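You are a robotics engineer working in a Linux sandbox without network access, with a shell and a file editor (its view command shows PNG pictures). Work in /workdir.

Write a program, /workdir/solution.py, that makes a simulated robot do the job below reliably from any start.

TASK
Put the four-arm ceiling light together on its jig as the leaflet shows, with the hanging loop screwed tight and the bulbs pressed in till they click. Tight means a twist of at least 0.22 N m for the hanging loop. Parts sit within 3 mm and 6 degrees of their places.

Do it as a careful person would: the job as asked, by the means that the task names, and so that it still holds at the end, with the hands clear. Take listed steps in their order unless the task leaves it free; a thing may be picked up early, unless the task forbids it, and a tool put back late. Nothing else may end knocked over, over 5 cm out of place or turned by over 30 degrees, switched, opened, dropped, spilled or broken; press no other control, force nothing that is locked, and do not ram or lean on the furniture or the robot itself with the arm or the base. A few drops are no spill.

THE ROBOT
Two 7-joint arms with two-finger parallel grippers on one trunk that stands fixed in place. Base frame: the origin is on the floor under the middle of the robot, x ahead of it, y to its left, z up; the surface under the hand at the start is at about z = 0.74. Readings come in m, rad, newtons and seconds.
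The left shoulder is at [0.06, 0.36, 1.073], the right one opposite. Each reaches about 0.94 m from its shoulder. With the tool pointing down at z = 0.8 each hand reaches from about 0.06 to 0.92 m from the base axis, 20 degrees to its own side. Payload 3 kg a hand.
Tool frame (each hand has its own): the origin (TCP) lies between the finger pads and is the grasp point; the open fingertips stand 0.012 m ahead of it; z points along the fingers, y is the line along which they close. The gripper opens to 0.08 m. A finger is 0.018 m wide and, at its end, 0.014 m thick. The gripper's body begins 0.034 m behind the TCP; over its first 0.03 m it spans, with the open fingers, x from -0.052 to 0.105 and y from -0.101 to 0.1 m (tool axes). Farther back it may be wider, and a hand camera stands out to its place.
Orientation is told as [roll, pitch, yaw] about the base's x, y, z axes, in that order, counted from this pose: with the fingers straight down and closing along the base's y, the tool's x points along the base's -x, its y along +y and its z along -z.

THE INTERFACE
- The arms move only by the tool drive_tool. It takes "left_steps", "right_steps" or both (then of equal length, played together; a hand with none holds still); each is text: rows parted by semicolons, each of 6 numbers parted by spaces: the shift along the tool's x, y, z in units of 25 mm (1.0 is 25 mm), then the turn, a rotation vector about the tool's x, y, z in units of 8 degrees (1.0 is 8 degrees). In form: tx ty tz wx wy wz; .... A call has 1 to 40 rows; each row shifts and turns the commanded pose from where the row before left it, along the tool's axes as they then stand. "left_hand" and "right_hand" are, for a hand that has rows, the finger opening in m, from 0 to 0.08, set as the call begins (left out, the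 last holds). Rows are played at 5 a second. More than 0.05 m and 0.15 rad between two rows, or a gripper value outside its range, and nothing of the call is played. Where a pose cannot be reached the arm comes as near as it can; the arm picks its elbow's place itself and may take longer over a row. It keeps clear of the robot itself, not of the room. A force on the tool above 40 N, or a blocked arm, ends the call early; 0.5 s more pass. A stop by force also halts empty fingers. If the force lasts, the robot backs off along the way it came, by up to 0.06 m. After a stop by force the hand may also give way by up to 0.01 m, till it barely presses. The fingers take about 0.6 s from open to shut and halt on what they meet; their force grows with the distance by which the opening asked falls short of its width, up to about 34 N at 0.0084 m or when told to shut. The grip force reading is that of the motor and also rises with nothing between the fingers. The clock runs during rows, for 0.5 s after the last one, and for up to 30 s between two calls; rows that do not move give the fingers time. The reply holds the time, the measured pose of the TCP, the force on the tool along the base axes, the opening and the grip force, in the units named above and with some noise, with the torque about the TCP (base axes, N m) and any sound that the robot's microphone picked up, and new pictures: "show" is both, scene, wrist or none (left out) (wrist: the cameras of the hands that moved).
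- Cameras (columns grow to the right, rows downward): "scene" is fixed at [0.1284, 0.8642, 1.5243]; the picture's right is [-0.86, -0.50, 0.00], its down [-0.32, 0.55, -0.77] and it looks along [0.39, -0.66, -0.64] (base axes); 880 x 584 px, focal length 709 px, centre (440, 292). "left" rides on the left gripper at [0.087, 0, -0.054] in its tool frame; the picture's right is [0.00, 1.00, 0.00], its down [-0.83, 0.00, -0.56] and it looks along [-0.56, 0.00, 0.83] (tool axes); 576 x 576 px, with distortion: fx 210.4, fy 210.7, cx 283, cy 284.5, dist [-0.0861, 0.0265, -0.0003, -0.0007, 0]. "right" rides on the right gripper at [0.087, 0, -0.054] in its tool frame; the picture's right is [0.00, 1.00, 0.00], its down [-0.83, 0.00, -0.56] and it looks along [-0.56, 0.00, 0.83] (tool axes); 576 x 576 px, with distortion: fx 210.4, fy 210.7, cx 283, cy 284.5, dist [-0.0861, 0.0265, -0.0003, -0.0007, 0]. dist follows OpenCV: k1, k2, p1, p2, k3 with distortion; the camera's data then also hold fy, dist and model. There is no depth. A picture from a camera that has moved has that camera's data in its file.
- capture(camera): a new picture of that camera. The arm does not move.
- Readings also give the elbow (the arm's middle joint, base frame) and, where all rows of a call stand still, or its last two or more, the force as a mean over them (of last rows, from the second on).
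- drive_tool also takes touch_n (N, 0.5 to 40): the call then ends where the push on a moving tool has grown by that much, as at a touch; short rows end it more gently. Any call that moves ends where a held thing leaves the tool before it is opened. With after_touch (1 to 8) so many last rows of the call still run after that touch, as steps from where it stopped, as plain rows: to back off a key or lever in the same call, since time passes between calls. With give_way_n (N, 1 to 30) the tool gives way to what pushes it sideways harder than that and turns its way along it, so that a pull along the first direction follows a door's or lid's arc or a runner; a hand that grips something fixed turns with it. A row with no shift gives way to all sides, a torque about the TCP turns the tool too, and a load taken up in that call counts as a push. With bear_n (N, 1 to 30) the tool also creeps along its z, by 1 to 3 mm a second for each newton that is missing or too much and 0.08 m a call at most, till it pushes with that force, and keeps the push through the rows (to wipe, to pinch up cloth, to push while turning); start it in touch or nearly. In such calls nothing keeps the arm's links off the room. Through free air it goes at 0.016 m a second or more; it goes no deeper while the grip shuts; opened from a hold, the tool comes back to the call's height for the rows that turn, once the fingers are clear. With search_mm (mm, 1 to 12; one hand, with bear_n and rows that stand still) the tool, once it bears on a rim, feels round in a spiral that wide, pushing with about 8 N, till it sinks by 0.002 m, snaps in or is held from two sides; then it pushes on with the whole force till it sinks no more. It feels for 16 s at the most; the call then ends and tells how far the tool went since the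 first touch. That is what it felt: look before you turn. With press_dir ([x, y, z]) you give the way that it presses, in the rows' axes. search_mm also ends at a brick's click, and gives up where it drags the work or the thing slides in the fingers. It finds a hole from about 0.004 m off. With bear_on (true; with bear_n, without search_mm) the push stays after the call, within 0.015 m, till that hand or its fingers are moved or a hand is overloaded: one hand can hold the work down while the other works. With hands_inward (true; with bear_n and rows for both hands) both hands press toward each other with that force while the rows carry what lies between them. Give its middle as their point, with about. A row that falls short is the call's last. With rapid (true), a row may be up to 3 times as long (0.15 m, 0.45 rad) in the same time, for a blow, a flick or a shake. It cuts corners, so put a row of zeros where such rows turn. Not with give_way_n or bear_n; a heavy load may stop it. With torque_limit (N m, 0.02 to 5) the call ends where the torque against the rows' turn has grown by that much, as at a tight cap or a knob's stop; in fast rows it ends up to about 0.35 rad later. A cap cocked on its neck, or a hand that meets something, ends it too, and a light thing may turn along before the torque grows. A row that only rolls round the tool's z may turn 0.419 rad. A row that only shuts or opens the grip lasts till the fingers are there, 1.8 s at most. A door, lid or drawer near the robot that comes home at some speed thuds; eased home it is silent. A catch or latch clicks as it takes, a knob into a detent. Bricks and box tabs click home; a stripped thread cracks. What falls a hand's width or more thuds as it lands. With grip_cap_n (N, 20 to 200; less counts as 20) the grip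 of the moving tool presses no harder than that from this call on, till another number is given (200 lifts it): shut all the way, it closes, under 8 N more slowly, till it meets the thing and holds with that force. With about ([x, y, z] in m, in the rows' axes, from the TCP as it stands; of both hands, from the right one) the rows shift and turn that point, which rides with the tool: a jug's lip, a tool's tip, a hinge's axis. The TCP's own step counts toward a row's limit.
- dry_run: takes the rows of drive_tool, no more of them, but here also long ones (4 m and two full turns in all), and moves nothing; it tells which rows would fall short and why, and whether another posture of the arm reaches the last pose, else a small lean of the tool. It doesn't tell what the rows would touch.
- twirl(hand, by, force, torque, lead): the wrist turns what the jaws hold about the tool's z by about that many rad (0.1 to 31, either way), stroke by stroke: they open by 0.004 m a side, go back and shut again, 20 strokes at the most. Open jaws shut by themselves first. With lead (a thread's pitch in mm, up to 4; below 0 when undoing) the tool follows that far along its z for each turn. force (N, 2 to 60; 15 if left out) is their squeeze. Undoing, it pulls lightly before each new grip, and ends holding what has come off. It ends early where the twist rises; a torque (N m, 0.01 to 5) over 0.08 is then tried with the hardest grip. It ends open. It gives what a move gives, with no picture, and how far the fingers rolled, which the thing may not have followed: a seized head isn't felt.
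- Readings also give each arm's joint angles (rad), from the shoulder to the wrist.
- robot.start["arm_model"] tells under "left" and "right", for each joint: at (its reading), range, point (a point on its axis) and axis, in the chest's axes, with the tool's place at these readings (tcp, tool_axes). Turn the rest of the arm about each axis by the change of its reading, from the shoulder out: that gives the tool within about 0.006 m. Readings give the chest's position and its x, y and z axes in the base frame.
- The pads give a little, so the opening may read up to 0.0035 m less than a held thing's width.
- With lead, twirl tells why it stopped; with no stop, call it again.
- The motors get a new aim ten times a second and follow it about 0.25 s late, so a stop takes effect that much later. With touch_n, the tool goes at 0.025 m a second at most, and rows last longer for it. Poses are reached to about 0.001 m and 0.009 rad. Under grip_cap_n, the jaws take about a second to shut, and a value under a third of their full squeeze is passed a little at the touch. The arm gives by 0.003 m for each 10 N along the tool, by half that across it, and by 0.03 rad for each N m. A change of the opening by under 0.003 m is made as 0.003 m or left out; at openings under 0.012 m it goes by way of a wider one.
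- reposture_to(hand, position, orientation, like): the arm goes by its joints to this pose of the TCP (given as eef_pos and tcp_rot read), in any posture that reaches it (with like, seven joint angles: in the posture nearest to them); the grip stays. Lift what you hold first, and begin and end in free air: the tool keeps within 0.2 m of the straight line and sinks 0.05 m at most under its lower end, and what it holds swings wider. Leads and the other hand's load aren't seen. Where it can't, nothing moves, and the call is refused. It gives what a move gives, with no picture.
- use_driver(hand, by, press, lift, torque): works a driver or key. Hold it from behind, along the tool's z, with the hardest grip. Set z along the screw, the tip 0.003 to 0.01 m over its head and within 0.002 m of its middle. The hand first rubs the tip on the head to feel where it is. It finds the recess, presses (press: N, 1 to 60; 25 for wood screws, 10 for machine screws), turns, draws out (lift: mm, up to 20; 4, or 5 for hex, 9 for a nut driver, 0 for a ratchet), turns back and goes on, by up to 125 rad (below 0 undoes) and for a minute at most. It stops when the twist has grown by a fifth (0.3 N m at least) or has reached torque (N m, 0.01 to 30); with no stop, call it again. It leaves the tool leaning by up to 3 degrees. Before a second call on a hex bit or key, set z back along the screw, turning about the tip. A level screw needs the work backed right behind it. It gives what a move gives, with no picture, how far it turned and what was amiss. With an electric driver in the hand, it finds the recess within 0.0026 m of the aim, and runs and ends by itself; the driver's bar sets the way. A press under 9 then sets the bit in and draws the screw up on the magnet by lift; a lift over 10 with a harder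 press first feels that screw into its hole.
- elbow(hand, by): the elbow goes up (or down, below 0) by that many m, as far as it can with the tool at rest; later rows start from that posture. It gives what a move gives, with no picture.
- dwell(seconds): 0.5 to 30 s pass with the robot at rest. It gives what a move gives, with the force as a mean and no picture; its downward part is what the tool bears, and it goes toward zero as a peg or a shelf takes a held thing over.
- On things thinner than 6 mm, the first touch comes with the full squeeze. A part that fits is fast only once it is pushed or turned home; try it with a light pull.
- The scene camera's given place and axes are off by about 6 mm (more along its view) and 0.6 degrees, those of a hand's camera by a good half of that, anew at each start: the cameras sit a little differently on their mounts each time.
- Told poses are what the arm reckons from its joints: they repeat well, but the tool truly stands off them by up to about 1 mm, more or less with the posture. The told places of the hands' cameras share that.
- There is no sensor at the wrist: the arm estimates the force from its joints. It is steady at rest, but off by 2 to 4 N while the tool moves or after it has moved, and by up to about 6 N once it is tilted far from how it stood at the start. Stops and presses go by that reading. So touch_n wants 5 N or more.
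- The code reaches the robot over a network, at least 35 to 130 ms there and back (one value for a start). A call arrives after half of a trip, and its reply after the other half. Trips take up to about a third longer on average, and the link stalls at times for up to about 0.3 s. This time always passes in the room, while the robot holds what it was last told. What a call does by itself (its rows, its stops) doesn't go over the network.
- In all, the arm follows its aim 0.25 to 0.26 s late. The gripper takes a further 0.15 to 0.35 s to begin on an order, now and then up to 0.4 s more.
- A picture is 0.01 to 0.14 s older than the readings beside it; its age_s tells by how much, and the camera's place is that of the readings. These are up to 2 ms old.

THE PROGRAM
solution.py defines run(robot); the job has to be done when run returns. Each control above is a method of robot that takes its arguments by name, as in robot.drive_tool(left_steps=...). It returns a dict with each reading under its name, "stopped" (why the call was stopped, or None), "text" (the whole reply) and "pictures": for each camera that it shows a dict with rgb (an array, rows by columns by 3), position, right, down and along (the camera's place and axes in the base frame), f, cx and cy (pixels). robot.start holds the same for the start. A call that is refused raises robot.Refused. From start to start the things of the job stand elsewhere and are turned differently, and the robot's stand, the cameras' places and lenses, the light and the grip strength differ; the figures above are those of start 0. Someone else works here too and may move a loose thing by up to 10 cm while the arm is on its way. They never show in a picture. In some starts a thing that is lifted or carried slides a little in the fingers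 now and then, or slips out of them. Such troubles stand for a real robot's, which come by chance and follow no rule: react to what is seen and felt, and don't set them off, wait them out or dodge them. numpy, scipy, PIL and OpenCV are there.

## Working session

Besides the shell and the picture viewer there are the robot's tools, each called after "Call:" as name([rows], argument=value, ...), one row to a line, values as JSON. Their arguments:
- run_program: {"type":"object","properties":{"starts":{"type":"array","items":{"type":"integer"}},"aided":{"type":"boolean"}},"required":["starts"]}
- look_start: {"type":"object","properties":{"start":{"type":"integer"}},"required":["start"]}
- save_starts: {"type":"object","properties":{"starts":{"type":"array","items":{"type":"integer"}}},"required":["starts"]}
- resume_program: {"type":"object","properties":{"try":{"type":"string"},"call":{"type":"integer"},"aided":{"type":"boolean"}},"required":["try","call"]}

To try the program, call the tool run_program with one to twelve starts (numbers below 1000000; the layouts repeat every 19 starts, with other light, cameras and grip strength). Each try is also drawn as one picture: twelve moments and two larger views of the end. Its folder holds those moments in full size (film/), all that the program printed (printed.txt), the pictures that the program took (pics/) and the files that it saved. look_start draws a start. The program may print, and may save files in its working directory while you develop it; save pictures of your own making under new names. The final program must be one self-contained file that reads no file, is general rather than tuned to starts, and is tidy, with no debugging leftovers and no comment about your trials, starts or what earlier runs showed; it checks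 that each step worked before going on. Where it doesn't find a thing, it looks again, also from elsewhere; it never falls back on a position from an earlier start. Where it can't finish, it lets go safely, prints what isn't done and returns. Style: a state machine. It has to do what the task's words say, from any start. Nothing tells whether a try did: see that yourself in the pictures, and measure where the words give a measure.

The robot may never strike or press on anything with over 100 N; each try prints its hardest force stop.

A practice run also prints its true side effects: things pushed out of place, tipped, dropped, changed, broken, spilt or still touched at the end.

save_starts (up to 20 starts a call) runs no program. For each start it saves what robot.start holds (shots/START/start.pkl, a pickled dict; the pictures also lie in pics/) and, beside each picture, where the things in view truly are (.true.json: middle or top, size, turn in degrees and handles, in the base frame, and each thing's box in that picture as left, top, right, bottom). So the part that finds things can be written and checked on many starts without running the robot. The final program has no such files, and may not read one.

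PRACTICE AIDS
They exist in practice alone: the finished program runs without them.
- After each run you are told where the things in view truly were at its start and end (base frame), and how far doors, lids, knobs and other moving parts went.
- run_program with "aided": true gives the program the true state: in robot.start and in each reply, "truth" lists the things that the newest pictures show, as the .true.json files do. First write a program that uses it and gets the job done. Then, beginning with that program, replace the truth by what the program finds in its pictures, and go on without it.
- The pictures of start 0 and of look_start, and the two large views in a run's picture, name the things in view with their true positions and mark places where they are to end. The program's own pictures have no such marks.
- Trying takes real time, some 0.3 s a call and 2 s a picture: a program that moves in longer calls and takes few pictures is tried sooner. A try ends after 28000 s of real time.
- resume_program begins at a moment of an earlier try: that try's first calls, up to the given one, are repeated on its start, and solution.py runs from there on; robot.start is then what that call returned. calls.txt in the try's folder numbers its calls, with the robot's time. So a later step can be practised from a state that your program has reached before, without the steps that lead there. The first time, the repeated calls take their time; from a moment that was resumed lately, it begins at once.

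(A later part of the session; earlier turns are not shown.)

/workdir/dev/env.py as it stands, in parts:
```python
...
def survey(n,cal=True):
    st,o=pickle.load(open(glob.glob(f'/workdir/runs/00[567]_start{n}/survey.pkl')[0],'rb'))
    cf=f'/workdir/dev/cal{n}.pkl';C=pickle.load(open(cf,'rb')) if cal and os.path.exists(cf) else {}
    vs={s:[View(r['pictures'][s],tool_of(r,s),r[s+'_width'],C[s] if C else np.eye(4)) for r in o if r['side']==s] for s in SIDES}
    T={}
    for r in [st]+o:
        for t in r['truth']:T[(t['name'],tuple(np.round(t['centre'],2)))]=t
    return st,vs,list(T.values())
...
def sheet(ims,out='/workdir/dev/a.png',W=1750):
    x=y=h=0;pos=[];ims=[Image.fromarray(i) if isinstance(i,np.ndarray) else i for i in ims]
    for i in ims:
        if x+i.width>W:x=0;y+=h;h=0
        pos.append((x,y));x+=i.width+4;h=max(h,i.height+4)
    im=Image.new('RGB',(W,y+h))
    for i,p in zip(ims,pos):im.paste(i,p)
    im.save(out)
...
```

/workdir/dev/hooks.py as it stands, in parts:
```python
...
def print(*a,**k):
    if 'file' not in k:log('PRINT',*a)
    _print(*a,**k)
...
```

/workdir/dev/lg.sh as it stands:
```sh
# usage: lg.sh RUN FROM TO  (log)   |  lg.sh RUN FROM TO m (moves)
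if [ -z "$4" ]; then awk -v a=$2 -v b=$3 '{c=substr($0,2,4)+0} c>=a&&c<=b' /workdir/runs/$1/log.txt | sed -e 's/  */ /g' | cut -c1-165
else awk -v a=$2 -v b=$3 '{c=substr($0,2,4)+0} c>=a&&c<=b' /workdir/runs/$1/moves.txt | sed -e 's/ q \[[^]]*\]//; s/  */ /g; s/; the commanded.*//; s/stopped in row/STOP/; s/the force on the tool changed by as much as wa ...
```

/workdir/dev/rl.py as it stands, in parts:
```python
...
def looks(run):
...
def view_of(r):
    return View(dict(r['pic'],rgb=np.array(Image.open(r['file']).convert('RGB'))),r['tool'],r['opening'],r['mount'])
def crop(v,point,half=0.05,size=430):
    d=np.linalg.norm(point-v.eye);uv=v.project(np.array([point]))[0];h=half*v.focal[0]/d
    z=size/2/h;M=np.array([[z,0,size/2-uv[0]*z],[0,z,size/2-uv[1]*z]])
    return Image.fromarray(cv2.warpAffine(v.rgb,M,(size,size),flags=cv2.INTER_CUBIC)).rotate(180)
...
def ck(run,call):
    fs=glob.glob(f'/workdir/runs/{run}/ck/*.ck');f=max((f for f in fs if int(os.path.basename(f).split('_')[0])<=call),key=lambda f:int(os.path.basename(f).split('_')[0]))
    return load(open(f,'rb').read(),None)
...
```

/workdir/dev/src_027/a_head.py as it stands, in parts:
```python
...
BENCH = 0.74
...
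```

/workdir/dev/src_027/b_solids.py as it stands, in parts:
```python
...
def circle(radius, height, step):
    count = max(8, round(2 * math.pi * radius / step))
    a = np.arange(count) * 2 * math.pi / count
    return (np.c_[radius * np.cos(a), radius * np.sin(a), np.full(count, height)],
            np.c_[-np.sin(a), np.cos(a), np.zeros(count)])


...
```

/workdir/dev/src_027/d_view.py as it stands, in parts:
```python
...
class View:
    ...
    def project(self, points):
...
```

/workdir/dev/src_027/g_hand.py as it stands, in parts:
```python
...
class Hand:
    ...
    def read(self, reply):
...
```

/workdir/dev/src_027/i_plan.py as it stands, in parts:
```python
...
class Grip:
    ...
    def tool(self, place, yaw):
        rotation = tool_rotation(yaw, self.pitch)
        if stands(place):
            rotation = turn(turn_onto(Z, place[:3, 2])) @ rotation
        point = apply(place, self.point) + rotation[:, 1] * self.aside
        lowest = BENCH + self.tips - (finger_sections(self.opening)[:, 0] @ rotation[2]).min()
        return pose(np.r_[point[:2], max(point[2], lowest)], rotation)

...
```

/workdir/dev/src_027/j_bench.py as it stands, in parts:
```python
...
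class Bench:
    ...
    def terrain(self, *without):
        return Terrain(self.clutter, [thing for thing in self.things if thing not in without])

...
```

Call:
run_program(starts=[30,32,25,28,33,34], aided=true)

```text
start 30: the program ran to its end; ended at 2016 s after 648 calls; force stops 0; side effects: none; picture: runs/027_start30/film.png
truly, at the start (base frame, m): light arm middle [0.738, 0.386, 0.777], turned -128.0 degrees; glass dish middle [0.523, 0.085, 0.747], turned -65.0 degrees; candle tube middle [0.562, -0.34, 0.76], turned -67.0 degrees; light arm middle [0.471, 0.186, 0.777], turned -15.0 degrees; glass dish middle [0.631, -0.203, 0.747], turned 158.0 degrees; candle tube middle [0.734, -0.19, 0.76], turned -66.0 degrees; light arm middle [0.638, 0.41, 0.777], turned -85.0 degrees; glass dish middle [0.538, -0.061, 0.747], turned -12.0 degrees; candle tube middle [0.622, -0.335, 0.76], turned 75.0 degrees; light arm middle [0.946, 0.213, 0.777], turned 177.0 degrees; glass dish middle [0.642, -0.103, 0.747], turned 170.0 degrees; candle tube middle [0.511, -0.364, 0.76], turned -78.0 degrees; brass column middle [0.657, 0.227, 0.783], turned 64.0 degrees; candle bulb middle [0.447, -0.139, 0.752], turned 175.0 degrees; candle bulb middle [0.555, -0.188, 0.752], turned 6.0 degrees; candle bulb middle [0.659, -0.483, 0.752], turned -133.0 degrees
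truly, at the end (base frame, m): light arm middle [0.601, 0.031, 0.812], turned 134.0 degrees; glass dish middle [0.57, 0.063, 0.811], turned -80.0 degrees; candle tube middle [0.569, -0.1, 0.829], turned -142.0 degrees; light arm middle [0.6, -0.069, 0.812], turned -136.0 degrees; glass dish middle [0.568, -0.1, 0.811], turned 85.0 degrees; candle tube middle [0.732, 0.061, 0.829], turned -35.0 degrees; light arm middle [0.701, 0.03, 0.812], turned 45.0 degrees; glass dish middle [0.731, -0.1, 0.811], turned 32.0 degrees; candle tube middle [0.571, 0.062, 0.829], turned 164.0 degrees; light arm middle [0.7, -0.07, 0.812], turned -45.0 degrees; glass dish middle [0.733, 0.061, 0.811], turned -70.0 degrees; candle tube middle [0.731, -0.102, 0.829], turned -91.0 degrees; brass column middle [0.65, -0.019, 0.841], turned 155.0 degrees; candle bulb middle [0.57, 0.062, 0.868], turned 44.0 degrees; candle bulb middle [0.568, -0.1, 0.868], turned -74.0 degrees; candle bulb middle [0.732, 0.061, 0.868], turned -152.0 degrees
The hanging loop slipped out of the fingers.
The light is put together.

start 32: the program ran to its end; ended at 1911 s after 626 calls; force stops 0; side effects: none; picture: runs/027_start32/film.png
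truly, at the start (base frame, m): light arm middle [0.613, 0.445, 0.777], turned -122.0 degrees; glass dish middle [0.475, -0.264, 0.747], turned 80.0 degrees; candle tube middle [0.528, -0.33, 0.76], turned 6.0 degrees; light arm middle [0.493, 0.126, 0.777], turned 171.0 degrees; glass dish middle [0.51, -0.031, 0.747], turned -16.0 degrees; candle tube middle [0.791, 0.118, 0.76], turned 78.0 degrees; light arm middle [0.734, 0.207, 0.777], turned -71.0 degrees; glass dish middle [0.934, -0.245, 0.747], turned -52.0 degrees; candle tube middle [0.917, -0.351, 0.76], turned -73.0 degrees; light arm middle [0.734, 0.52, 0.777], turned -64.0 degrees; glass dish middle [0.705, -0.203, 0.747], turned -112.0 degrees; candle tube middle [0.574, -0.141, 0.76], turned 127.0 degrees; brass column middle [0.918, 0.379, 0.783], turned -41.0 degrees; candle bulb middle [0.693, -0.055, 0.752], turned 11.0 degrees; candle bulb middle [0.789, -0.075, 0.752], turned 59.0 degrees; candle bulb middle [0.654, -0.127, 0.752], turned 64.0 degrees
truly, at the end (base frame, m): light arm middle [0.65, 0.03, 0.812], turned -135.0 degrees; glass dish middle [0.782, 0.16, 0.811], turned -77.0 degrees; candle tube middle [0.781, 0.0, 0.829], turned -160.0 degrees; light arm middle [0.75, 0.03, 0.812], turned -45.0 degrees; glass dish middle [0.619, -0.001, 0.811], turned -1.0 degrees; candle tube middle [0.782, 0.161, 0.829], turned 123.0 degrees; light arm middle [0.751, 0.13, 0.812], turned 45.0 degrees; glass dish middle [0.782, 0.0, 0.811], turned -59.0 degrees; candle tube middle [0.619, 0.162, 0.829], turned -103.0 degrees; light arm middle [0.65, 0.13, 0.812], turned 135.0 degrees; glass dish middle [0.62, 0.163, 0.811], turned -7.0 degrees; candle tube middle [0.619, 0.0, 0.829],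 turned 23.0 degrees; brass column middle [0.7, 0.08, 0.841], turned -97.0 degrees; candle bulb middle [0.782, -0.001, 0.868], turned -120.0 degrees; candle bulb middle [0.619, 0.162, 0.868], turned 45.0 degrees; candle bulb middle [0.619, -0.001, 0.868], turned -90.0 degrees
The column slipped out of the fingers.
The light is put together.

start 25: the program ran to its end; ended at 1722 s after 568 calls; force stops 0; side effects: none; picture: runs/027_start25/film.png
truly, at the start (base frame, m): light arm middle [0.534, 0.514, 0.777], turned -33.0 degrees; glass dish middle [0.587, -0.252, 0.747], turned -112.0 degrees; candle tube middle [0.562, -0.126, 0.76], turned -157.0 degrees; light arm middle [0.46, 0.17, 0.777], turned 79.0 degrees; glass dish middle [0.353, -0.093, 0.747], turned -128.0 degrees; candle tube middle [0.843, -0.136, 0.76], turned 46.0 degrees; light arm middle [0.662, 0.358, 0.777], turned 167.0 degrees; glass dish middle [0.686, -0.067, 0.747], turned 99.0 degrees; candle tube middle [0.706, -0.293, 0.76], turned 115.0 degrees; light arm middle [0.539, 0.622, 0.777], turned -27.0 degrees; glass dish middle [0.925, -0.224, 0.747], turned -165.0 degrees; candle tube middle [0.509, -0.194, 0.76], turned 125.0 degrees; brass column middle [0.748, 0.562, 0.783], turned -47.0 degrees; candle bulb middle [0.652, 0.085, 0.752], turned 24.0 degrees; candle bulb middle [0.616, -0.026, 0.752], turned 3.0 degrees; candle bulb middle [0.386, 0.106, 0.752], turned 105.0 degrees
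truly, at the end (base frame, m): light arm middle [0.699, 0.129, 0.812], turned -46.0 degrees; glass dish middle [0.57, 0.263, 0.811], turned 113.0 degrees; candle tube middle [0.568, 0.1, 0.829], turned 129.0 degrees; light arm middle [0.601, 0.231, 0.812], turned 134.0 degrees; glass dish middle [0.569, 0.099, 0.811], turned -143.0 degrees; candle tube middle [0.732, 0.26, 0.829], turned -74.0 degrees; light arm middle [0.6, 0.131, 0.812], turned -136.0 degrees; glass dish middle [0.73, 0.097, 0.811], turned 85.0 degrees; candle tube middle [0.57, 0.263, 0.829], turned -155.0 degrees; light arm middle [0.7, 0.23, 0.812], turned 45.0 degrees; glass dish middle [0.731, 0.261, 0.811], turned 68.0 degrees; candle tube middle [0.729, 0.097, 0.829], turned -9.0 degrees; brass column middle [0.65, 0.18, 0.841], turned -79.0 degrees; candle bulb middle [0.73, 0.097, 0.868], turned -120.0 degrees; candle bulb middle [0.568, 0.1, 0.868], turned -75.0 degrees; candle bulb middle [0.57, 0.262, 0.868], turned 45.0 degrees
The light is put together.

start 28: the program ran to its end; ended at 1756 s after 568 calls; force stops 0; side effects: none; picture: runs/027_start28/film.png
truly, at the start (base frame, m): light arm middle [0.401, 0.179, 0.777], turned 161.0 degrees; glass dish middle [0.598, -0.28, 0.747], turned 137.0 degrees; candle tube middle [0.756, -0.129, 0.76], turned 24.0 degrees; light arm middle [0.565, 0.296, 0.777], turned 63.0 degrees; glass dish middle [0.884, -0.318, 0.747], turned -174.0 degrees; candle tube middle [0.598, 0.069, 0.76], turned -78.0 degrees; light arm middle [0.647, 0.254, 0.777], turned 76.0 degrees; glass dish middle [0.699, -0.253, 0.747], turned 83.0 degrees; candle tube middle [0.515, 0.091, 0.76], turned 142.0 degrees; light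 arm middle [0.849, 0.313, 0.777], turned 20.0 degrees; glass dish middle [0.412, -0.222, 0.747], turned -146.0 degrees; candle tube middle [0.467, -0.051, 0.76], turned -28.0 degrees; brass column middle [0.668, 0.077, 0.783], turned 86.0 degrees; candle bulb middle [0.811, -0.317, 0.752], turned -26.0 degrees; candle bulb middle [0.62, -0.383, 0.752], turned 153.0 degrees; candle bulb middle [0.485, -0.409, 0.752], turned 18.0 degrees
truly, at the end (base frame, m): light arm middle [0.7, -0.07, 0.812], turned -45.0 degrees; glass dish middle [0.569, -0.101, 0.811], turned 32.0 degrees; candle tube middle [0.569, -0.1, 0.829], turned 53.0 degrees; light arm middle [0.701, 0.029, 0.812], turned 44.0 degrees; glass dish middle [0.733, 0.06, 0.811], turned 140.0 degrees; candle tube middle [0.732, -0.101, 0.829], turned 29.0 degrees; light arm middle [0.6, 0.03, 0.812], turned 135.0 degrees; glass dish middle [0.732, -0.101, 0.811], turned 54.0 degrees; candle tube middle [0.569, 0.062, 0.829], turned -38.0 degrees; light arm middle [0.6, -0.07, 0.812], turned -135.0 degrees; glass dish middle [0.57, 0.061, 0.811], turned -71.0 degrees; candle tube middle [0.733, 0.06, 0.829], turned -14.0 degrees; brass column middle [0.65, -0.02, 0.841], turned 70.0 degrees; candle bulb middle [0.569, 0.061, 0.868], turned 45.0 degrees; candle bulb middle [0.732, 0.06, 0.868], turned 74.0 degrees; candle bulb middle [0.568, -0.1, 0.868], turned -75.0 degrees
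The light is put together.

start 33: the program ran to its end; ended at 1900 s after 620 calls; force stops 0; side effects: none; picture: runs/027_start33/film.png
truly, at the start (base frame, m): light arm middle [0.713, 0.201, 0.777], turned -160.0 degrees; glass dish middle [0.518, -0.173, 0.747], turned -158.0 degrees; candle tube middle [0.525, -0.044, 0.76], turned 58.0 degrees; light arm middle [0.492, 0.097, 0.777], turned 31.0 degrees; glass dish middle [0.358, -0.226, 0.747], turned -93.0 degrees; candle tube middle [0.765, -0.016, 0.76], turned 176.0 degrees; light arm middle [0.669, 0.279, 0.777], turned 165.0 degrees; glass dish middle [0.857, -0.29, 0.747], turned -179.0 degrees; candle tube middle [0.734, -0.498, 0.76], turned 77.0 degrees; light arm middle [0.461, 0.32, 0.777], turned -120.0 degrees; glass dish middle [0.707, -0.212, 0.747], turned -73.0 degrees; candle tube middle [0.593, 0.042, 0.76], turned 74.0 degrees; brass column middle [0.609, 0.366, 0.783], turned -86.0 degrees; candle bulb middle [0.736, -0.133, 0.752], turned 49.0 degrees; candle bulb middle [0.723, -0.418, 0.752], turned -113.0 degrees; candle bulb middle [0.521, -0.317, 0.752], turned -167.0 degrees
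truly, at the end (base frame, m): light arm middle [0.701, 0.08, 0.812], turned 44.0 degrees; glass dish middle [0.733, 0.11, 0.811], turned 7.0 degrees; candle tube middle [0.731, -0.052, 0.829], turned 59.0 degrees; light arm middle [0.7, -0.02, 0.812], turned -45.0 degrees; glass dish middle [0.569, -0.051, 0.811], turned -106.0 degrees; candle tube middle [0.732, 0.111, 0.829], turned -4.0 degrees; light arm middle [0.6, -0.02, 0.812], turned -135.0 degrees; glass dish middle [0.569, 0.112, 0.811], turned 91.0 degrees; candle tube middle [0.569, -0.051, 0.829], turned -42.0 degrees; light arm middle [0.6, 0.081, 0.812], turned 135.0 degrees; glass dish middle [0.732, -0.051, 0.811], turned -58.0 degrees; candle tube middle [0.57, 0.111, 0.829], turned -16.0 degrees; brass column middle [0.65, 0.031, 0.841], turned -178.0 degrees; candle bulb middle [0.569, 0.112, 0.868], turned 41.0 degrees; candle bulb middle [0.732, 0.111, 0.868], turned 106.0 degrees; candle bulb middle [0.569, -0.051, 0.868], turned -75.0 degrees
The light is put together.

start 34: the program ran to its end; ended at 1622 s after 535 calls; force stops 0; side effects: none; picture: runs/027_start34/film.png
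truly, at the start (base frame, m): light arm middle [0.663, 0.366, 0.777], turned -23.0 degrees; glass dish middle [0.598, 0.115, 0.747], turned -149.0 degrees; candle tube middle [0.644, -0.003, 0.76], turned -65.0 degrees; light arm middle [0.492, 0.397, 0.777], turned 58.0 degrees; glass dish middle [0.736, -0.143, 0.747], turned -79.0 degrees; candle tube middle [0.49, 0.058, 0.76], turned 32.0 degrees; light arm middle [0.525, 0.574, 0.777], turned -3.0 degrees; glass dish middle [0.798, 0.099, 0.747], turned -176.0 degrees; candle tube middle [0.852, -0.177, 0.76], turned 108.0 degrees; light arm middle [0.79, 0.339, 0.777], turned -61.0 degrees; glass dish middle [0.542, -0.067, 0.747], turned -177.0 degrees; candle tube middle [0.566, -0.242, 0.76], turned -178.0 degrees; brass column middle [0.767, 0.545, 0.783], turned 89.0 degrees; candle bulb middle [0.772, 0.007, 0.752], turned -163.0 degrees; candle bulb middle [0.874, -0.361, 0.752], turned 113.0 degrees; candle bulb middle [0.496, -0.163, 0.752], turned -135.0 degrees
truly, at the end (base frame, m): light arm middle [0.75, 0.08, 0.812], turned -45.0 degrees; glass dish middle [0.62, 0.211, 0.811], turned -105.0 degrees; candle tube middle [0.62, 0.212, 0.829], turned 174.0 degrees; light arm middle [0.651, 0.181, 0.812], turned 134.0 degrees; glass dish middle [0.781, 0.05, 0.811], turned 147.0 degrees; candle tube middle [0.782, 0.21, 0.829], turned -103.0 degrees; light arm middle [0.75, 0.18, 0.812], turned 45.0 degrees; glass dish middle [0.783, 0.211, 0.811], turned 168.0 degrees; candle tube middle [0.781, 0.049, 0.829], turned 32.0 degrees; light arm middle [0.649, 0.081, 0.812], turned -136.0 degrees; glass dish middle [0.618, 0.05, 0.811], turned -177.0 degrees; candle tube middle [0.617, 0.051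, 0.829], turned 122.0 degrees; brass column middle [0.7, 0.13, 0.841], turned 57.0 degrees; candle bulb middle [0.781, 0.049, 0.868], turned -120.0 degrees; candle bulb middle [0.782, 0.211, 0.868], turned 90.0 degrees; candle bulb middle [0.617, 0.05, 0.868], turned -75.0 degrees
The light is put together.
```

```bash
cd /workdir; python dev/sum.py 027
```

```text
== 027_start25 25 moves 7 aside 3 snaps [ 568   1722] END real 1280 cpu 121 mem 299
   > right DISH [ 924 -224 747] cost 2.2 along 17 pitch 35 yaw -180 -> ASIDE [ 480 -300 740]
     312 choos CHOOSE
   > right DISH [ 925 -225 747] cost 5.3 along 17 pitch 35 yaw -180 -> ASIDE [ 480 -300 740]
     314 appro support DISH [ 925 -225 747] 0.07 ERR [ 73 -14 0. ] tilt 0.0/0
     314 searc SEARCH
     321 searc found DISH [ 852 -210 747] 0.65 ERR [0.5 0.4 0. ] tilt 0.0/0
== 027_start28 24 moves 6 aside 4 snaps [ 568   1756] END real 1275 cpu 128 mem 302
   > right BULB [ 485 -409 751] cost 0.7 along 29 pitch 35 yaw -54 -> SEAT [ 568 -101 839]
     439 inser hold True sup 0.41 moved [-0.3 0.2 -0.3] [-0.3 0.6 0. ] ERR [-1.1 -0. -0.9] tilt 0.7/2
== 027_start30 27 moves 9 aside 3 snaps [ 648   2016] END real 1419 cpu 158 mem 300
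   > left LOOP [677 42 752] cost 7.0 along 4 skew -25 pitch -20 yaw -82 -> ASIDE [440 -11 752]
     83 grasp ! ['stopped in row 3 (left hand): the held thing left the tool
     85 searc SEARCH
     91 searc found LOOP [683 42 752] 0.58
   > left ARM [947 215 777] cost 3.1 along 66 pitch -35 yaw -60 -> ASIDE [520 343 740 ]
     167 set_d hold False sup 0.16 moved [-12 0.5 6.5] [ 0.4 -13 1.2] ERR [-15 -9.3 8.3] tilt 0.2/29 dyaw -5.9
     172 set_d support ARM [520 300 777] 0.05 ERR [-89 -9.9 27] tilt 0.0/90 dyaw -4.0
     172 searc SEARCH
     178 searc found ARM [611 311 749] 0.68 ERR [ 1.2 1.2 -0.3] tilt 90/90 dyaw -0.3
== 027_start32 29 moves 8 aside 4 snaps [ 626   1910] END real 1346 cpu 133 mem 310
   > left COLUMN [916 380 782] cost 0.9 along 79 pitch -35 yaw -45 -> SEAT [699 80 799 ]
     168 grasp ! ['stopped in row 4 (left hand): the held thing left the tool
     170 searc SEARCH
     176 searc found COLUMN [916 379 782] 0.68 ERR [-0.4 0.3 -0.5] tilt 0.0/0
   > left LOOP [813 372 747] cost 2.0 along 8 pitch 20 yaw -159 -> ASIDE [620 388 752]
     195 appro support TUBE [719 399 760] None ERR [-0.1 -0.3 0.5] tilt 0.0/0
   > right TUBE [ 527 -329 760] cost 0.5 along 34 pitch 20 yaw 0 -> SEAT [618 162 808 ]
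     404 choos CHOOSE
   > right TUBE [ 527 -329 760] cost 0.5 along 34 pitch -20 yaw -195 -> SEAT [618 162 808 ]
     406 appro support TUBE [ 527 -329 760] 0.05 ERR [-80 17 0.5] tilt 0.0/0
     406 searc SEARCH
     412 searc found TUBE [ 608 -347 760] 0.79 ERR [ 0.1 -0.6 0.5] tilt 0.0/0
== 027_start33 26 moves 8 aside 4 snaps [ 620   1900] END real 1365 cpu 126 mem 305
   > left ARM [668 278 777] cost 0.7 along 66 pitch 0 yaw -75 -> SEAT [569 -51 775 ]
     159 appro support ARM [713 200 777] None ERR [ 0.4 -0.1 0.5] tilt 0.0/0 dyaw 0.5
   > left COLUMN [609 366 782] cost 0.7 along 79 pitch 20 yaw 0 -> SEAT [650 29 799 ]
     225 inser seat sup 0.40 moved [-0.2 -0.3 0. ] [ 0. 0. -0.2] [650 29 799 ]
     227 inser seat sup 0.39 moved [ 0.2 -0.2 0. ] [ 0. 0. -0.1] [650 29 799 ]
     232 relea seat sup 0.41 moved [ 0.4 -0.4 0. ] [ 0. 0. -0.1] [650 29 799 ]
   > left DISH [ 358 -225 747] cost 0.4 along 17 pitch 0 yaw 15 -> SEAT [569 -51 804 ]
     364 appro support TUBE [ 399 -137 760] None ERR [-0.3 0.4 0.5] tilt 0.0/0
   > right TUBE [ 734 -497 760] cost 0.8 along 34 pitch 20 yaw 45 -> SEAT [569 -51 808 ]
     434 appro support BULB [ 723 -417 752] None ERR [1.2 0.2 0.4] tilt 92/94
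== 027_start34 22 moves 4 aside 4 snaps [ 535   1622] END real 1189 cpu 118 mem 302
   > right DISH [597 114 747] cost 1.7 along 17 pitch 0 yaw -210 -> ASIDE [480 180 740]
     72 set_d hold True sup 0.37 moved [-0.4 0.8 0.1] [-0.4 -0.2 0. ] ERR [ 0.5 -0.3 -0.7] tilt 0.4/0
   > left BULB [771 8.7 752] cost 7.9 along 29 skew 100 pitch 35 yaw -136 -> ASIDE [425 -34 753]
     84 appro support BULB [814 -64 751] None ERR [ 0.6 1. -0.7] tilt 91/94
   > right TUBE [ 852 -177 760] cost 0.7 along 34 pitch -20 yaw 60 -> SEAT [781 49 808 ]
     379 inser hold True sup 0.39 moved [-1.1 0.1 0.1] [-0.1 -1.8 0. ] ERR [-0.2 0.5 -0.1] tilt 1.8/0
   > right BULB [814 -64 751] cost 1.3 along 29 pitch 45 yaw -127 -> SEAT [618 211 839]
     467 inser hold True sup 0.41 moved [-1.1 -0. -0.5] [-0.1 -0.8 -0. ] ERR [ 0.7 -0.2 0.6] tilt 0.6/4
     469 inser hold True sup 0.34 moved [0.4 0.1 0.2] [-0.3 0.1 0. ] ERR [ 0.9 -0.3 0.6] tilt 0.2/4
```

```bash
cd /workdir; grep -n "snap" runs/027_start25/moves.txt | cut -c1-330; grep -n "click" runs/027_start25/log.txt runs/027_start30/log.txt; sh dev/lg.sh 027_start30 150 172 m | cut -c1-260
```

```text
463:[ 463 1387.9] drive l 3 {} -> [572.4 265.  867.1] [   1.1  -56.5 -121.1] F [-4.4 -2.7 21.3] T [0.41, -0.21, 0.01] w 22.6 q [-0.15, 0.565, 0.08, 1.918, 0.74, 1.4, -2.592] ['heard: snap']
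485:[ 485 1458.6] drive r 6 {'touch_n': 10} -> [570.3  96.9 867.6] [ -0.7 -46.1 120.7] F [-0.5  2.1  2. ] T [-0.17, -0.07, 0.09] w 22.6 q [-0.393, 1.372, 1.248, 1.691, -0.572, 0.826, -1.319] ['heard: snap', "stopped in row 6 (right hand): the force on the tool changed by as much as was asked; the commanded pose now lies on the r
508:[ 508 1514.6] drive r 3 {} -> [728.5  92.9 866.6] [ -1.1 -49.1  76. ] F [-1.6  2.8 16.9] T [-0.33, 0.11, -0.11] w 22.6 q [-0.284, 1.489, 1.192, 1.408, -0.984, 0.401, -0.567] ['heard: snap']
547:[ 547 1632.2] drive l 3 {} -> [728.8 265.4 867.8] [  1.1 -49.  -61.6] F [ 0.4 -2.2 20.2] T [0.32, 0.09, 0.05] w 22.6 q [-0.951, 1.075, 1.056, 2.007, -0.182, 0.195, -1.236] ['heard: snap']
runs/027_start25/log.txt:511:[ 464   1389]     click True [-0.6 -1.8  9.1]
runs/027_start25/log.txt:538:[ 486   1459]     click True [-2.1 -1.4  2.7]
runs/027_start25/log.txt:564:[ 509   1516]     click True [0.  1.6 2.5]
runs/027_start25/log.txt:604:[ 548   1633]     click True [ 0.4 -1.4  5.3]
runs/027_start30/log.txt:524:[ 500   1542]     click True [ 0.5  0.4 -0.1]
runs/027_start30/log.txt:564:[ 536   1630]     click True [ 3.5 -1.5 -0.1]
runs/027_start30/log.txt:605:[ 574   1749]     click True [ 0.7  0.1 -3.6]
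runs/027_start30/log.txt:646:[ 620   1903]     click False [0.6 0.4 5. ]
runs/027_start30/log.txt:655:[ 630   1924]     click True [-0.5 -0.5  3.4]
[ 150 539.0] l 1 {} -> [571.4 61. 884.3] [ 0.3 -1.1 157.5] F [1.3 1.3 0.4] T [-0.11, 0.17, 0.01] w 16.6 
[ 151 541.3] l 8 {'touch_n': 7} -> [571.3 61.2 871.3] [ 0.3 -1. 157.5] F [ 1.6 -0.6 -0.4] T [0.15, 0.22, -0.01] w 16.6 
[ 152 542.3] l 2 {'show': 'wrist'} -> [571.4 61.2 871.1] [ 0.3 -1. 157.5] F [ 1.5 -0.6 -0.4] T [0.16, 0.22, -0.01] w 16.6 
[ 153 545.0] l 5 {'touch_n': 7} -> [570.9 61.8 867.6] [ 1. -1.9 157.1] F [ 2.1 -0.6 1. ] T [0.27, 0.14, 0.15] w 16.6 
[ 154 547.7] l 12 {'touch_n': 7} -> [570.8 61.3 841.4] [ 1. -1.4 157.2] F [2.5 0.3 1.2] T [0.17, 0.24, -0.02] w 16.6 ["STOP 10 (left hand): touch
[ 155 549.0] l 1 {'left_hand': 0.0309} -> [570.9 61.2 841.4] [ 0.7 -1.8 157.2] F [1.9 1.1 0.4] T [0.07, 0.13, -0.05] w 30.6 
[ 156 550.4] l 4 {} -> [570.7 61.9 885.9] [ 0.7 -1.8 157.2] F [ 2. -1.4 1.6] T [0.43, 0.03, -0.06] w 30.6 
[ 157 551.4] l 2 {'show': 'wrist'} -> [570.5 61.7 886.3] [ 0.7 -1.8 157.2] F [ 1.8 -0.8 2.1] T [0.39, 0.02, -0.03] w 30.6 
[ 158 562.8] l 40 {'left_hand': 0.0309} -> [ 791.6 113. 1022.8] [ 14.2 -14. -120. ] F [ 2.3 -0.6 1. ] T [0.12, 0.12, -0.16] w 30.6 
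[ 159 569.4] l 29 {'left_hand': 0.0309} -> [904.6 216.4 874.6] [ -0.1 -34.8 -60. ] F [1.6 0.2 1.7] T [0.0, 0.13, -0.11] w 30.6 
[ 160 570.4] l 2 {'show': 'wrist'} -> [904.4 216.3 874.5] [ -0.1 -34.8 -60. ] F [1.7 0.5 1.1] T [-0.05, 0.07, -0.09] w 30.6 
[ 161 571.4] l 1 {} -> [903. 214.9 864.7] [ -0.2 -35.1 -60.1] F [-0.5 -1.9 4. ] T [0.26, 0.01, -0.15] w 30.6 
[ 162 575.8] l 19 {'touch_n': 7} -> [903.5 215.2 805.6] [ -0.2 -35.2 -60.1] F [1.5 0.8 0.8] T [-0.12, -0.12, -0.06] w 30.6 
[ 163 577.1] l 1 {'left_hand': 0.0} -> [903.5 215.3 805.7] [ -0.2 -35.2 -60. ] F [1.6 0.7 0.6] T [-0.1, -0.11, -0.09] w 16.6 
[ 164 578.5] l 4 {} -> [900.7 214.1 837.1] [ -2.4 -34.6 -59. ] F [ 0. -2.7 -8.2] T [0.06, 0.94, -0.14] w 17.0 
[ 165 588.2] l 40 {} -> [727.8 294. 844.9] [ -0.7 -24.4 -109.3] F [3. 0.6 0.6] T [0.0, 0.35, -0.26] w 16.3 
[ 166 595.0] l 31 {} -> [519.5 343.3 836.6] [ -0.2 -35.4 -147.8] F [1.9 1.1 0. ] T [-0.1, -0.22, -0.07] w 16.3 
[ 167 596.0] l 2 {'show': 'wrist'} -> [519.7 343.2 836.4] [ -0.2 -35.4 -147.8] F [ 2. 1.1 -0. ] T [-0.09, -0.21, -0.08] w 16.3 
[ 168 597.1] l 1 {} -> [519.7 343.2 836.4] [ -0.2 -35.4 -147.8] F [ 2. 1.1 -0.1] T [-0.09, -0.19, -0.08] w 16.3 
[ 169 598.9] l 13 {'touch_n': 5} -> [519.6 343.5 823.7] [ -0.3 -35.4 -147.8] F [ 2.4 -0.3 0.2] T [0.06, -0.03, -0.12] w 16.3 ["STOP 5 (left hand): touch
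[ 170 599.9] l 1 {'left_hand': 0.0323} -> [519.8 343.5 823.8] [ -0.2 -35.4 -147.8] F [ 2.3 -0.5 0.6] T [0.07, -0.04, -0.14] w 32.2 
[ 171 601.7] l 6 {} -> [519.4 343.4 893.3] [ -0.2 -35.3 -147.8] F [ 4.8 -0.1 2. ] T [-0.05, 0.38, -0.25] w 32.2 
[ 172 602.8] l 2 {'show': 'wrist'} -> [519.4 343.2 893.2] [ -0.2 -35.4 -147.8] F [ 4.7 -0.1 2.2] T [-0.03, 0.36, -0.24] w 32.2 
```

```bash
cd /workdir; cat > dev/u7.py <<'E'
exec(open('/workdir/dev/rl.py').read())
L=looks('027_start30')
v=view_of(L[160]);a=Image.fromarray(v.rgb).rotate(180).resize((700,700))
b=crop(v,np.array([.96,.213,.77]),.12,700)
job,state,c=ck('027_start30',160);B=job.bench
top=B.terrain().top
m=Image.fromarray(cv2.applyColorMap(np.uint8(np.clip((top-BENCH)/.3,0,1)*255),cv2.COLORMAP_JET)[::-1,::-1,::-1])
W=Image.new('RGB',(1400,1130));W.paste(a,(0,0));W.paste(b,(700,0));W.paste(m,(0,705));W.save('/workdir/dev/a.png')
E
python dev/u7.py; ls runs/027_start30/film | head -3; ls shots/11/pics
```

```text
00_0s.png
01_52s.png
02_109s.png
000_left.json
000_left.png
000_left.true.json
000_right.json
000_right.png
000_right.true.json
000_scene.json
000_scene.png
000_scene.true.json
```

View /workdir/dev/a.png

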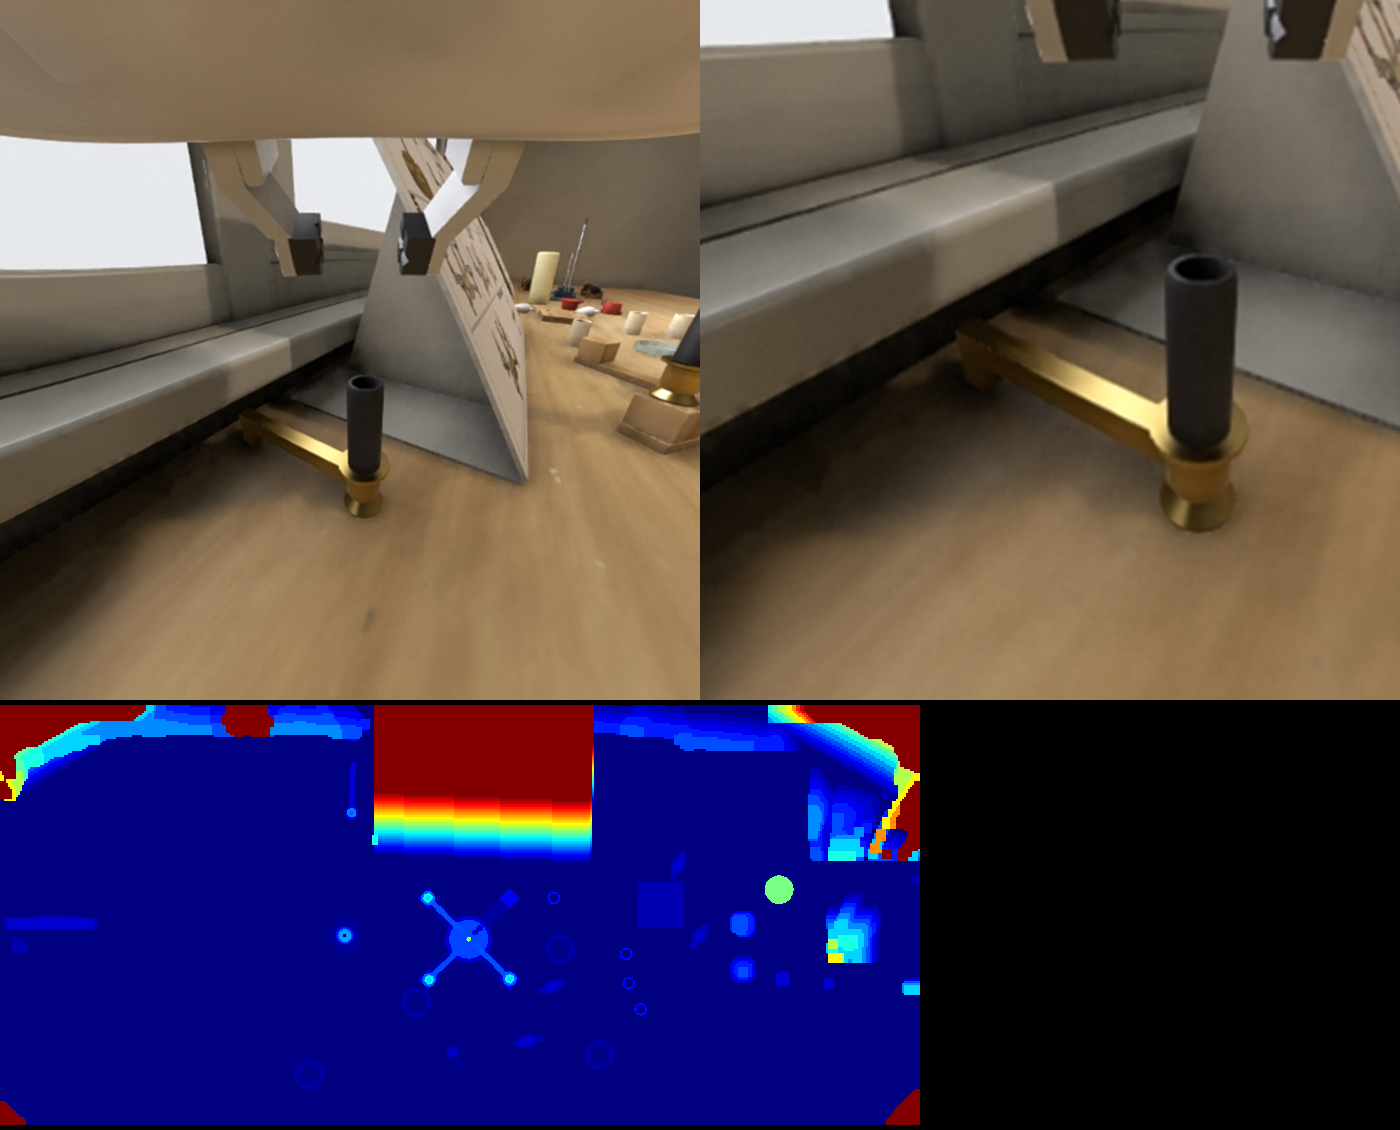

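```bash
cd /workdir; cat > dev/u7.py <<'E'
exec(open('/workdir/dev/rl.py').read())
L=looks('027_start30')
ims=[]
for c in (160,)+tuple(k for k in L if k<45 and L[k]['side']=='left'):
    v=view_of(L[c]);
    uv=v.project(np.array([[1.0,.3,.8]]))[0]
    if not(40<uv[0]<536 and 40<uv[1]<536) or (np.array([1.0,.3,.8])-v.eye)@v.told[:3,2]<0:continue
    im=cv2.resize(v.rgb,None,fx=3,fy=3,interpolation=cv2.INTER_CUBIC)
    for (x,z),col in (((.99,.795),(255,0,0)),((.99,.82),(0,255,0)),((1.06,.74),(0,0,255))):
        P=np.array([[x,y,z] for y in np.arange(.18,.45,.01)])
        for p in v.project(P):cv2.circle(im,tuple(int(a) for a in (p+.5)*3),2,col,-1)
    x,y=(uv*3).astype(int);im=np.pad(im,((300,300),(300,300),(0,0)))[y+50:y+550,x+50:x+550]
    print(c,v.eye);ims.append(Image.fromarray(im).rotate(180).resize((430,430)))
sheet(ims[:8])
E
python dev/u7.py
```

```text
160 [0.9 0.3 0.9]
5 [0.4 0.5 1.1]
7 [0.5 0.7 1.1]
9 [0.7 0.6 1.1]
14 [0.6 0.  1.1]
16 [0.7 0.3 1.1]
19 [0.4 0.2 1. ]
21 [0.4 0.1 1.1]
```

View /workdir/dev/a.png

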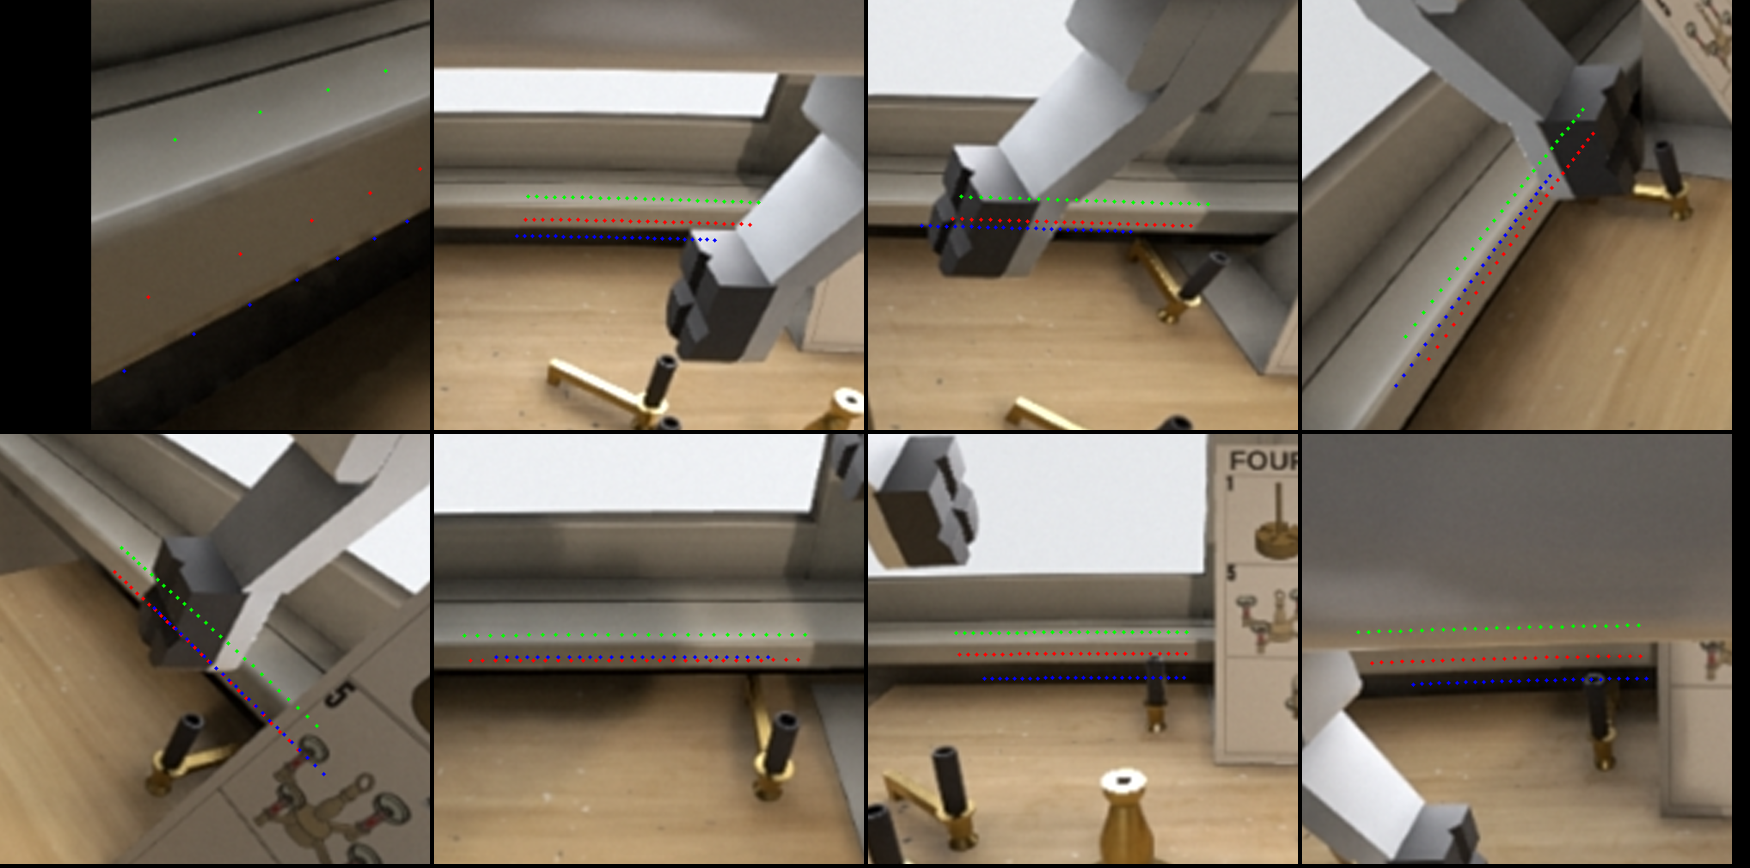

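```bash
cd /workdir; cat dev/env.py; ls runs | tr '\n' ' '
```

```text
import glob,pickle,time,sys,os,json
for _f in sorted(glob.glob('/workdir/src/[a-y]_*.py')): exec(compile(open(_f).read(),_f,'exec'))
from PIL import Image,ImageDraw
np.set_printoptions(precision=2,suppress=True,linewidth=200)
def tool_of(r,side):
    a=r[side+'_tcp_rot'];return pose(r[side+'_eef_pos'],tool_rotation(a[2],a[1],a[0]))
def survey(n,cal=True):
    st,o=pickle.load(open(glob.glob(f'/workdir/runs/00[567]_start{n}/survey.pkl')[0],'rb'))
    cf=f'/workdir/dev/cal{n}.pkl';C=pickle.load(open(cf,'rb')) if cal and os.path.exists(cf) else {}
    vs={s:[View(r['pictures'][s],tool_of(r,s),r[s+'_width'],C[s] if C else np.eye(4)) for r in o if r['side']==s] for s in SIDES}
    T={}
    for r in [st]+o:
        for t in r['truth']:T[(t['name'],tuple(np.round(t['centre'],2)))]=t
    return st,vs,list(T.values())
def truth_pose(t):
    c=np.array(t['centre']);y=t['yaw']*DEG;k=t['name'].split()[1]
    if k=='arm':return k,pose(np.r_[(c+level(y)*0.04375)[:2],BENCH],turn(Z*y))
    if k=='bulb':
        R=turn(Z*(y-math.pi/2))@turn(Y*t['tilt']*DEG);return k,pose(c-R[:,2]*.028,R)
    return k,pose(np.r_[c[:2],BENCH])
def sheet(ims,out='/workdir/dev/a.png',W=1750):
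    x=y=h=0;pos=[];ims=[Image.fromarray(i) if isinstance(i,np.ndarray) else i for i in ims]
    for i in ims:
        if x+i.width>W:x=0;y+=h;h=0
        pos.append((x,y));x+=i.width+4;h=max(h,i.height+4)
    im=Image.new('RGB',(W,y+h))
    for i,p in zip(ims,pos):im.paste(i,p)
    im.save(out)
def overlay(items,v,size=430,pad=8,flip=True,focus=None):
    """items: (shape, world pose)"""
    uvs=[]
    for S,T in items:
        p,t=S.outline(apply(inverse(T),v.eye),max(1.0*MM,np.linalg.norm(T[:3,3]-v.eye)/150));uv=v.project(apply(T,p));uvs.append(uv[v.shows(uv)])
    uv=uvs[0] if focus is None else v.project(np.array(focus))
    if len(uv)==0:return Image.new('RGB',(20,20))
    lo=np.clip(uv.min(0)-pad,0,575);hi=np.clip(uv.max(0)+pad,0,575);z=size/max(max(hi-lo),1)
    M=np.array([[z,0,-lo[0]*z],[0,z,-lo[1]*z]]);im=cv2.warpAffine(v.rgb,M,tuple(np.maximum((hi-lo)*z,2).astype(int)),flags=cv2.INTER_CUBIC)
    for k,uv in enumerate(uvs):
        for u in (uv-lo)*z:cv2.circle(im,tuple(np.round(u).astype(int)),1,[(0,255,255),(255,0,255),(0,255,0)][k%3],-1)
    im=Image.fromarray(im)
    return im.rotate(180) if flip else im
SH={'arm':ARM,'column':COLUMN,'dish':DISH,'tube':TUBE,'bulb':BULB,'loop':LOOP}
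def saved(run):
    S=pickle.load(open(glob.glob(f'/workdir/runs/{run}*/saved.pkl')[0],'rb'))
    def f(v):return [f(x) for x in v] if isinstance(v,list) else View(*v['view']) if isinstance(v,dict) and 'view' in v else v
    return {k:f(v) for k,v in S.items()}
002_start0 003_start0 004_start0 005_start1 005_start2 005_start3 006_start10 006_start11 006_start4 006_start5 006_start6 006_start7 006_start8 006_start9 007_start12 007_start13 007_start14 007_start15 007_start16 007_start17 007_start18 007_start19 008_start0 009_start0 010_start0 011_start0 012_start0 013_start0 014_start0 015_start0 016_start0 017_start0 018_start0 019_start0 020_start0 021_start0 022_start0 023_start0 024_start0 024_start1 025_start10 025_start2 025_start3 025_start4 025_start5 025_start6 025_start7 025_start8 025_start9 026_start11 026_start12 026_start13 026_start14 026_start15 026_start16 026_start17 026_start18 026_start9 027_start25 027_start28 027_start30 027_start32 027_start33 027_start34 
```

```bash
cd /workdir; cat > dev/u7.py <<'E'
exec(open('/workdir/dev/env.py').read())
ims=[]
for n in range(1,20):
    st,vs,T=survey(n)
    v=min(vs['left'],key=lambda v:np.linalg.norm(v.tool[:3,3]-[.76,.32,1.04]))
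    uv=v.project(np.array([[1.0,.42,.8]]))[0]
    im=cv2.resize(v.rgb,None,fx=2,fy=2,interpolation=cv2.INTER_CUBIC)
    for (x,z),col in (((.99,.783),(255,0,0)),((.99,.81),(0,255,0))):
        P=np.array([[x,y,z] for y in np.arange(.3,.55,.015)])
        for p in v.project(P):cv2.circle(im,tuple(int(a) for a in (p+.5)*2),1,col,-1)
    x,y=(uv*2).astype(int);im=np.pad(im,((300,300),(300,300),(0,0)))[y+190:y+410,x+130:x+470]
    ims.append(Image.fromarray(im).rotate(180))
sheet(ims)
E
python dev/u7.py
```

```text
(no output)
```

View /workdir/dev/a.png

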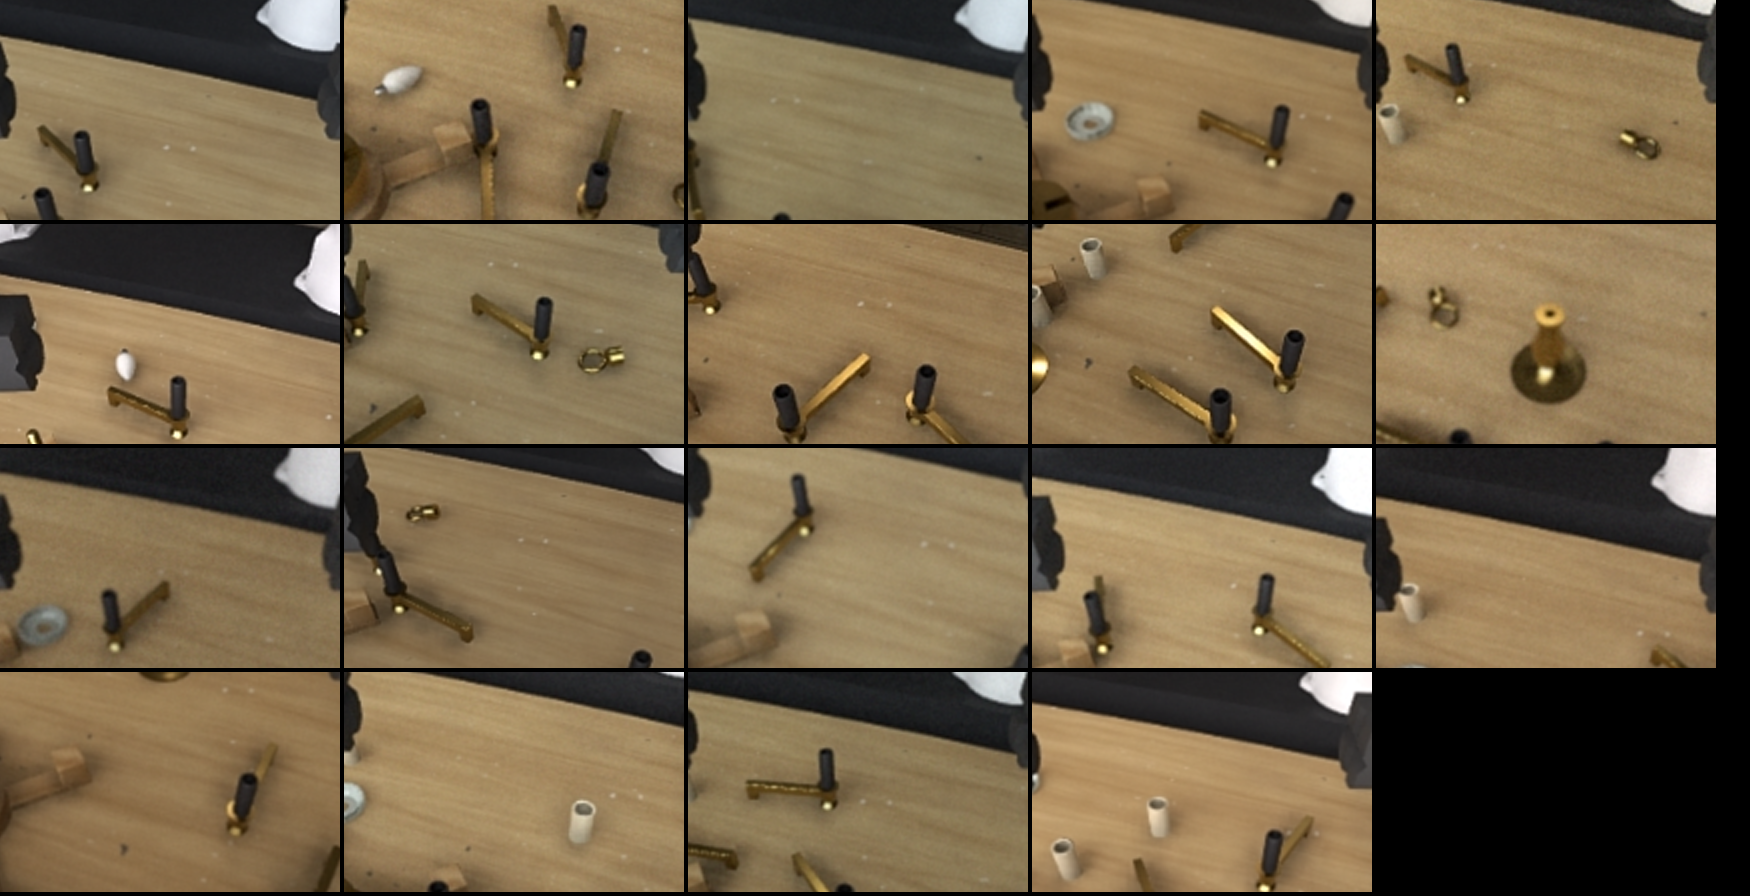

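```bash
cd /workdir; sed -i "s/v=min(vs\['left'\],key=lambda v:np.linalg.norm(v.tool\[:3,3\]-\[.76,.32,1.04\]))/v=min(vs['left'],key=lambda v:np.linalg.norm(v.tool[:3,3]-[.58,.68,1.06])+abs(wrap(yaw_of(v.tool))))/" dev/u7.py; python dev/u7.py
```

```text
(no output)
```

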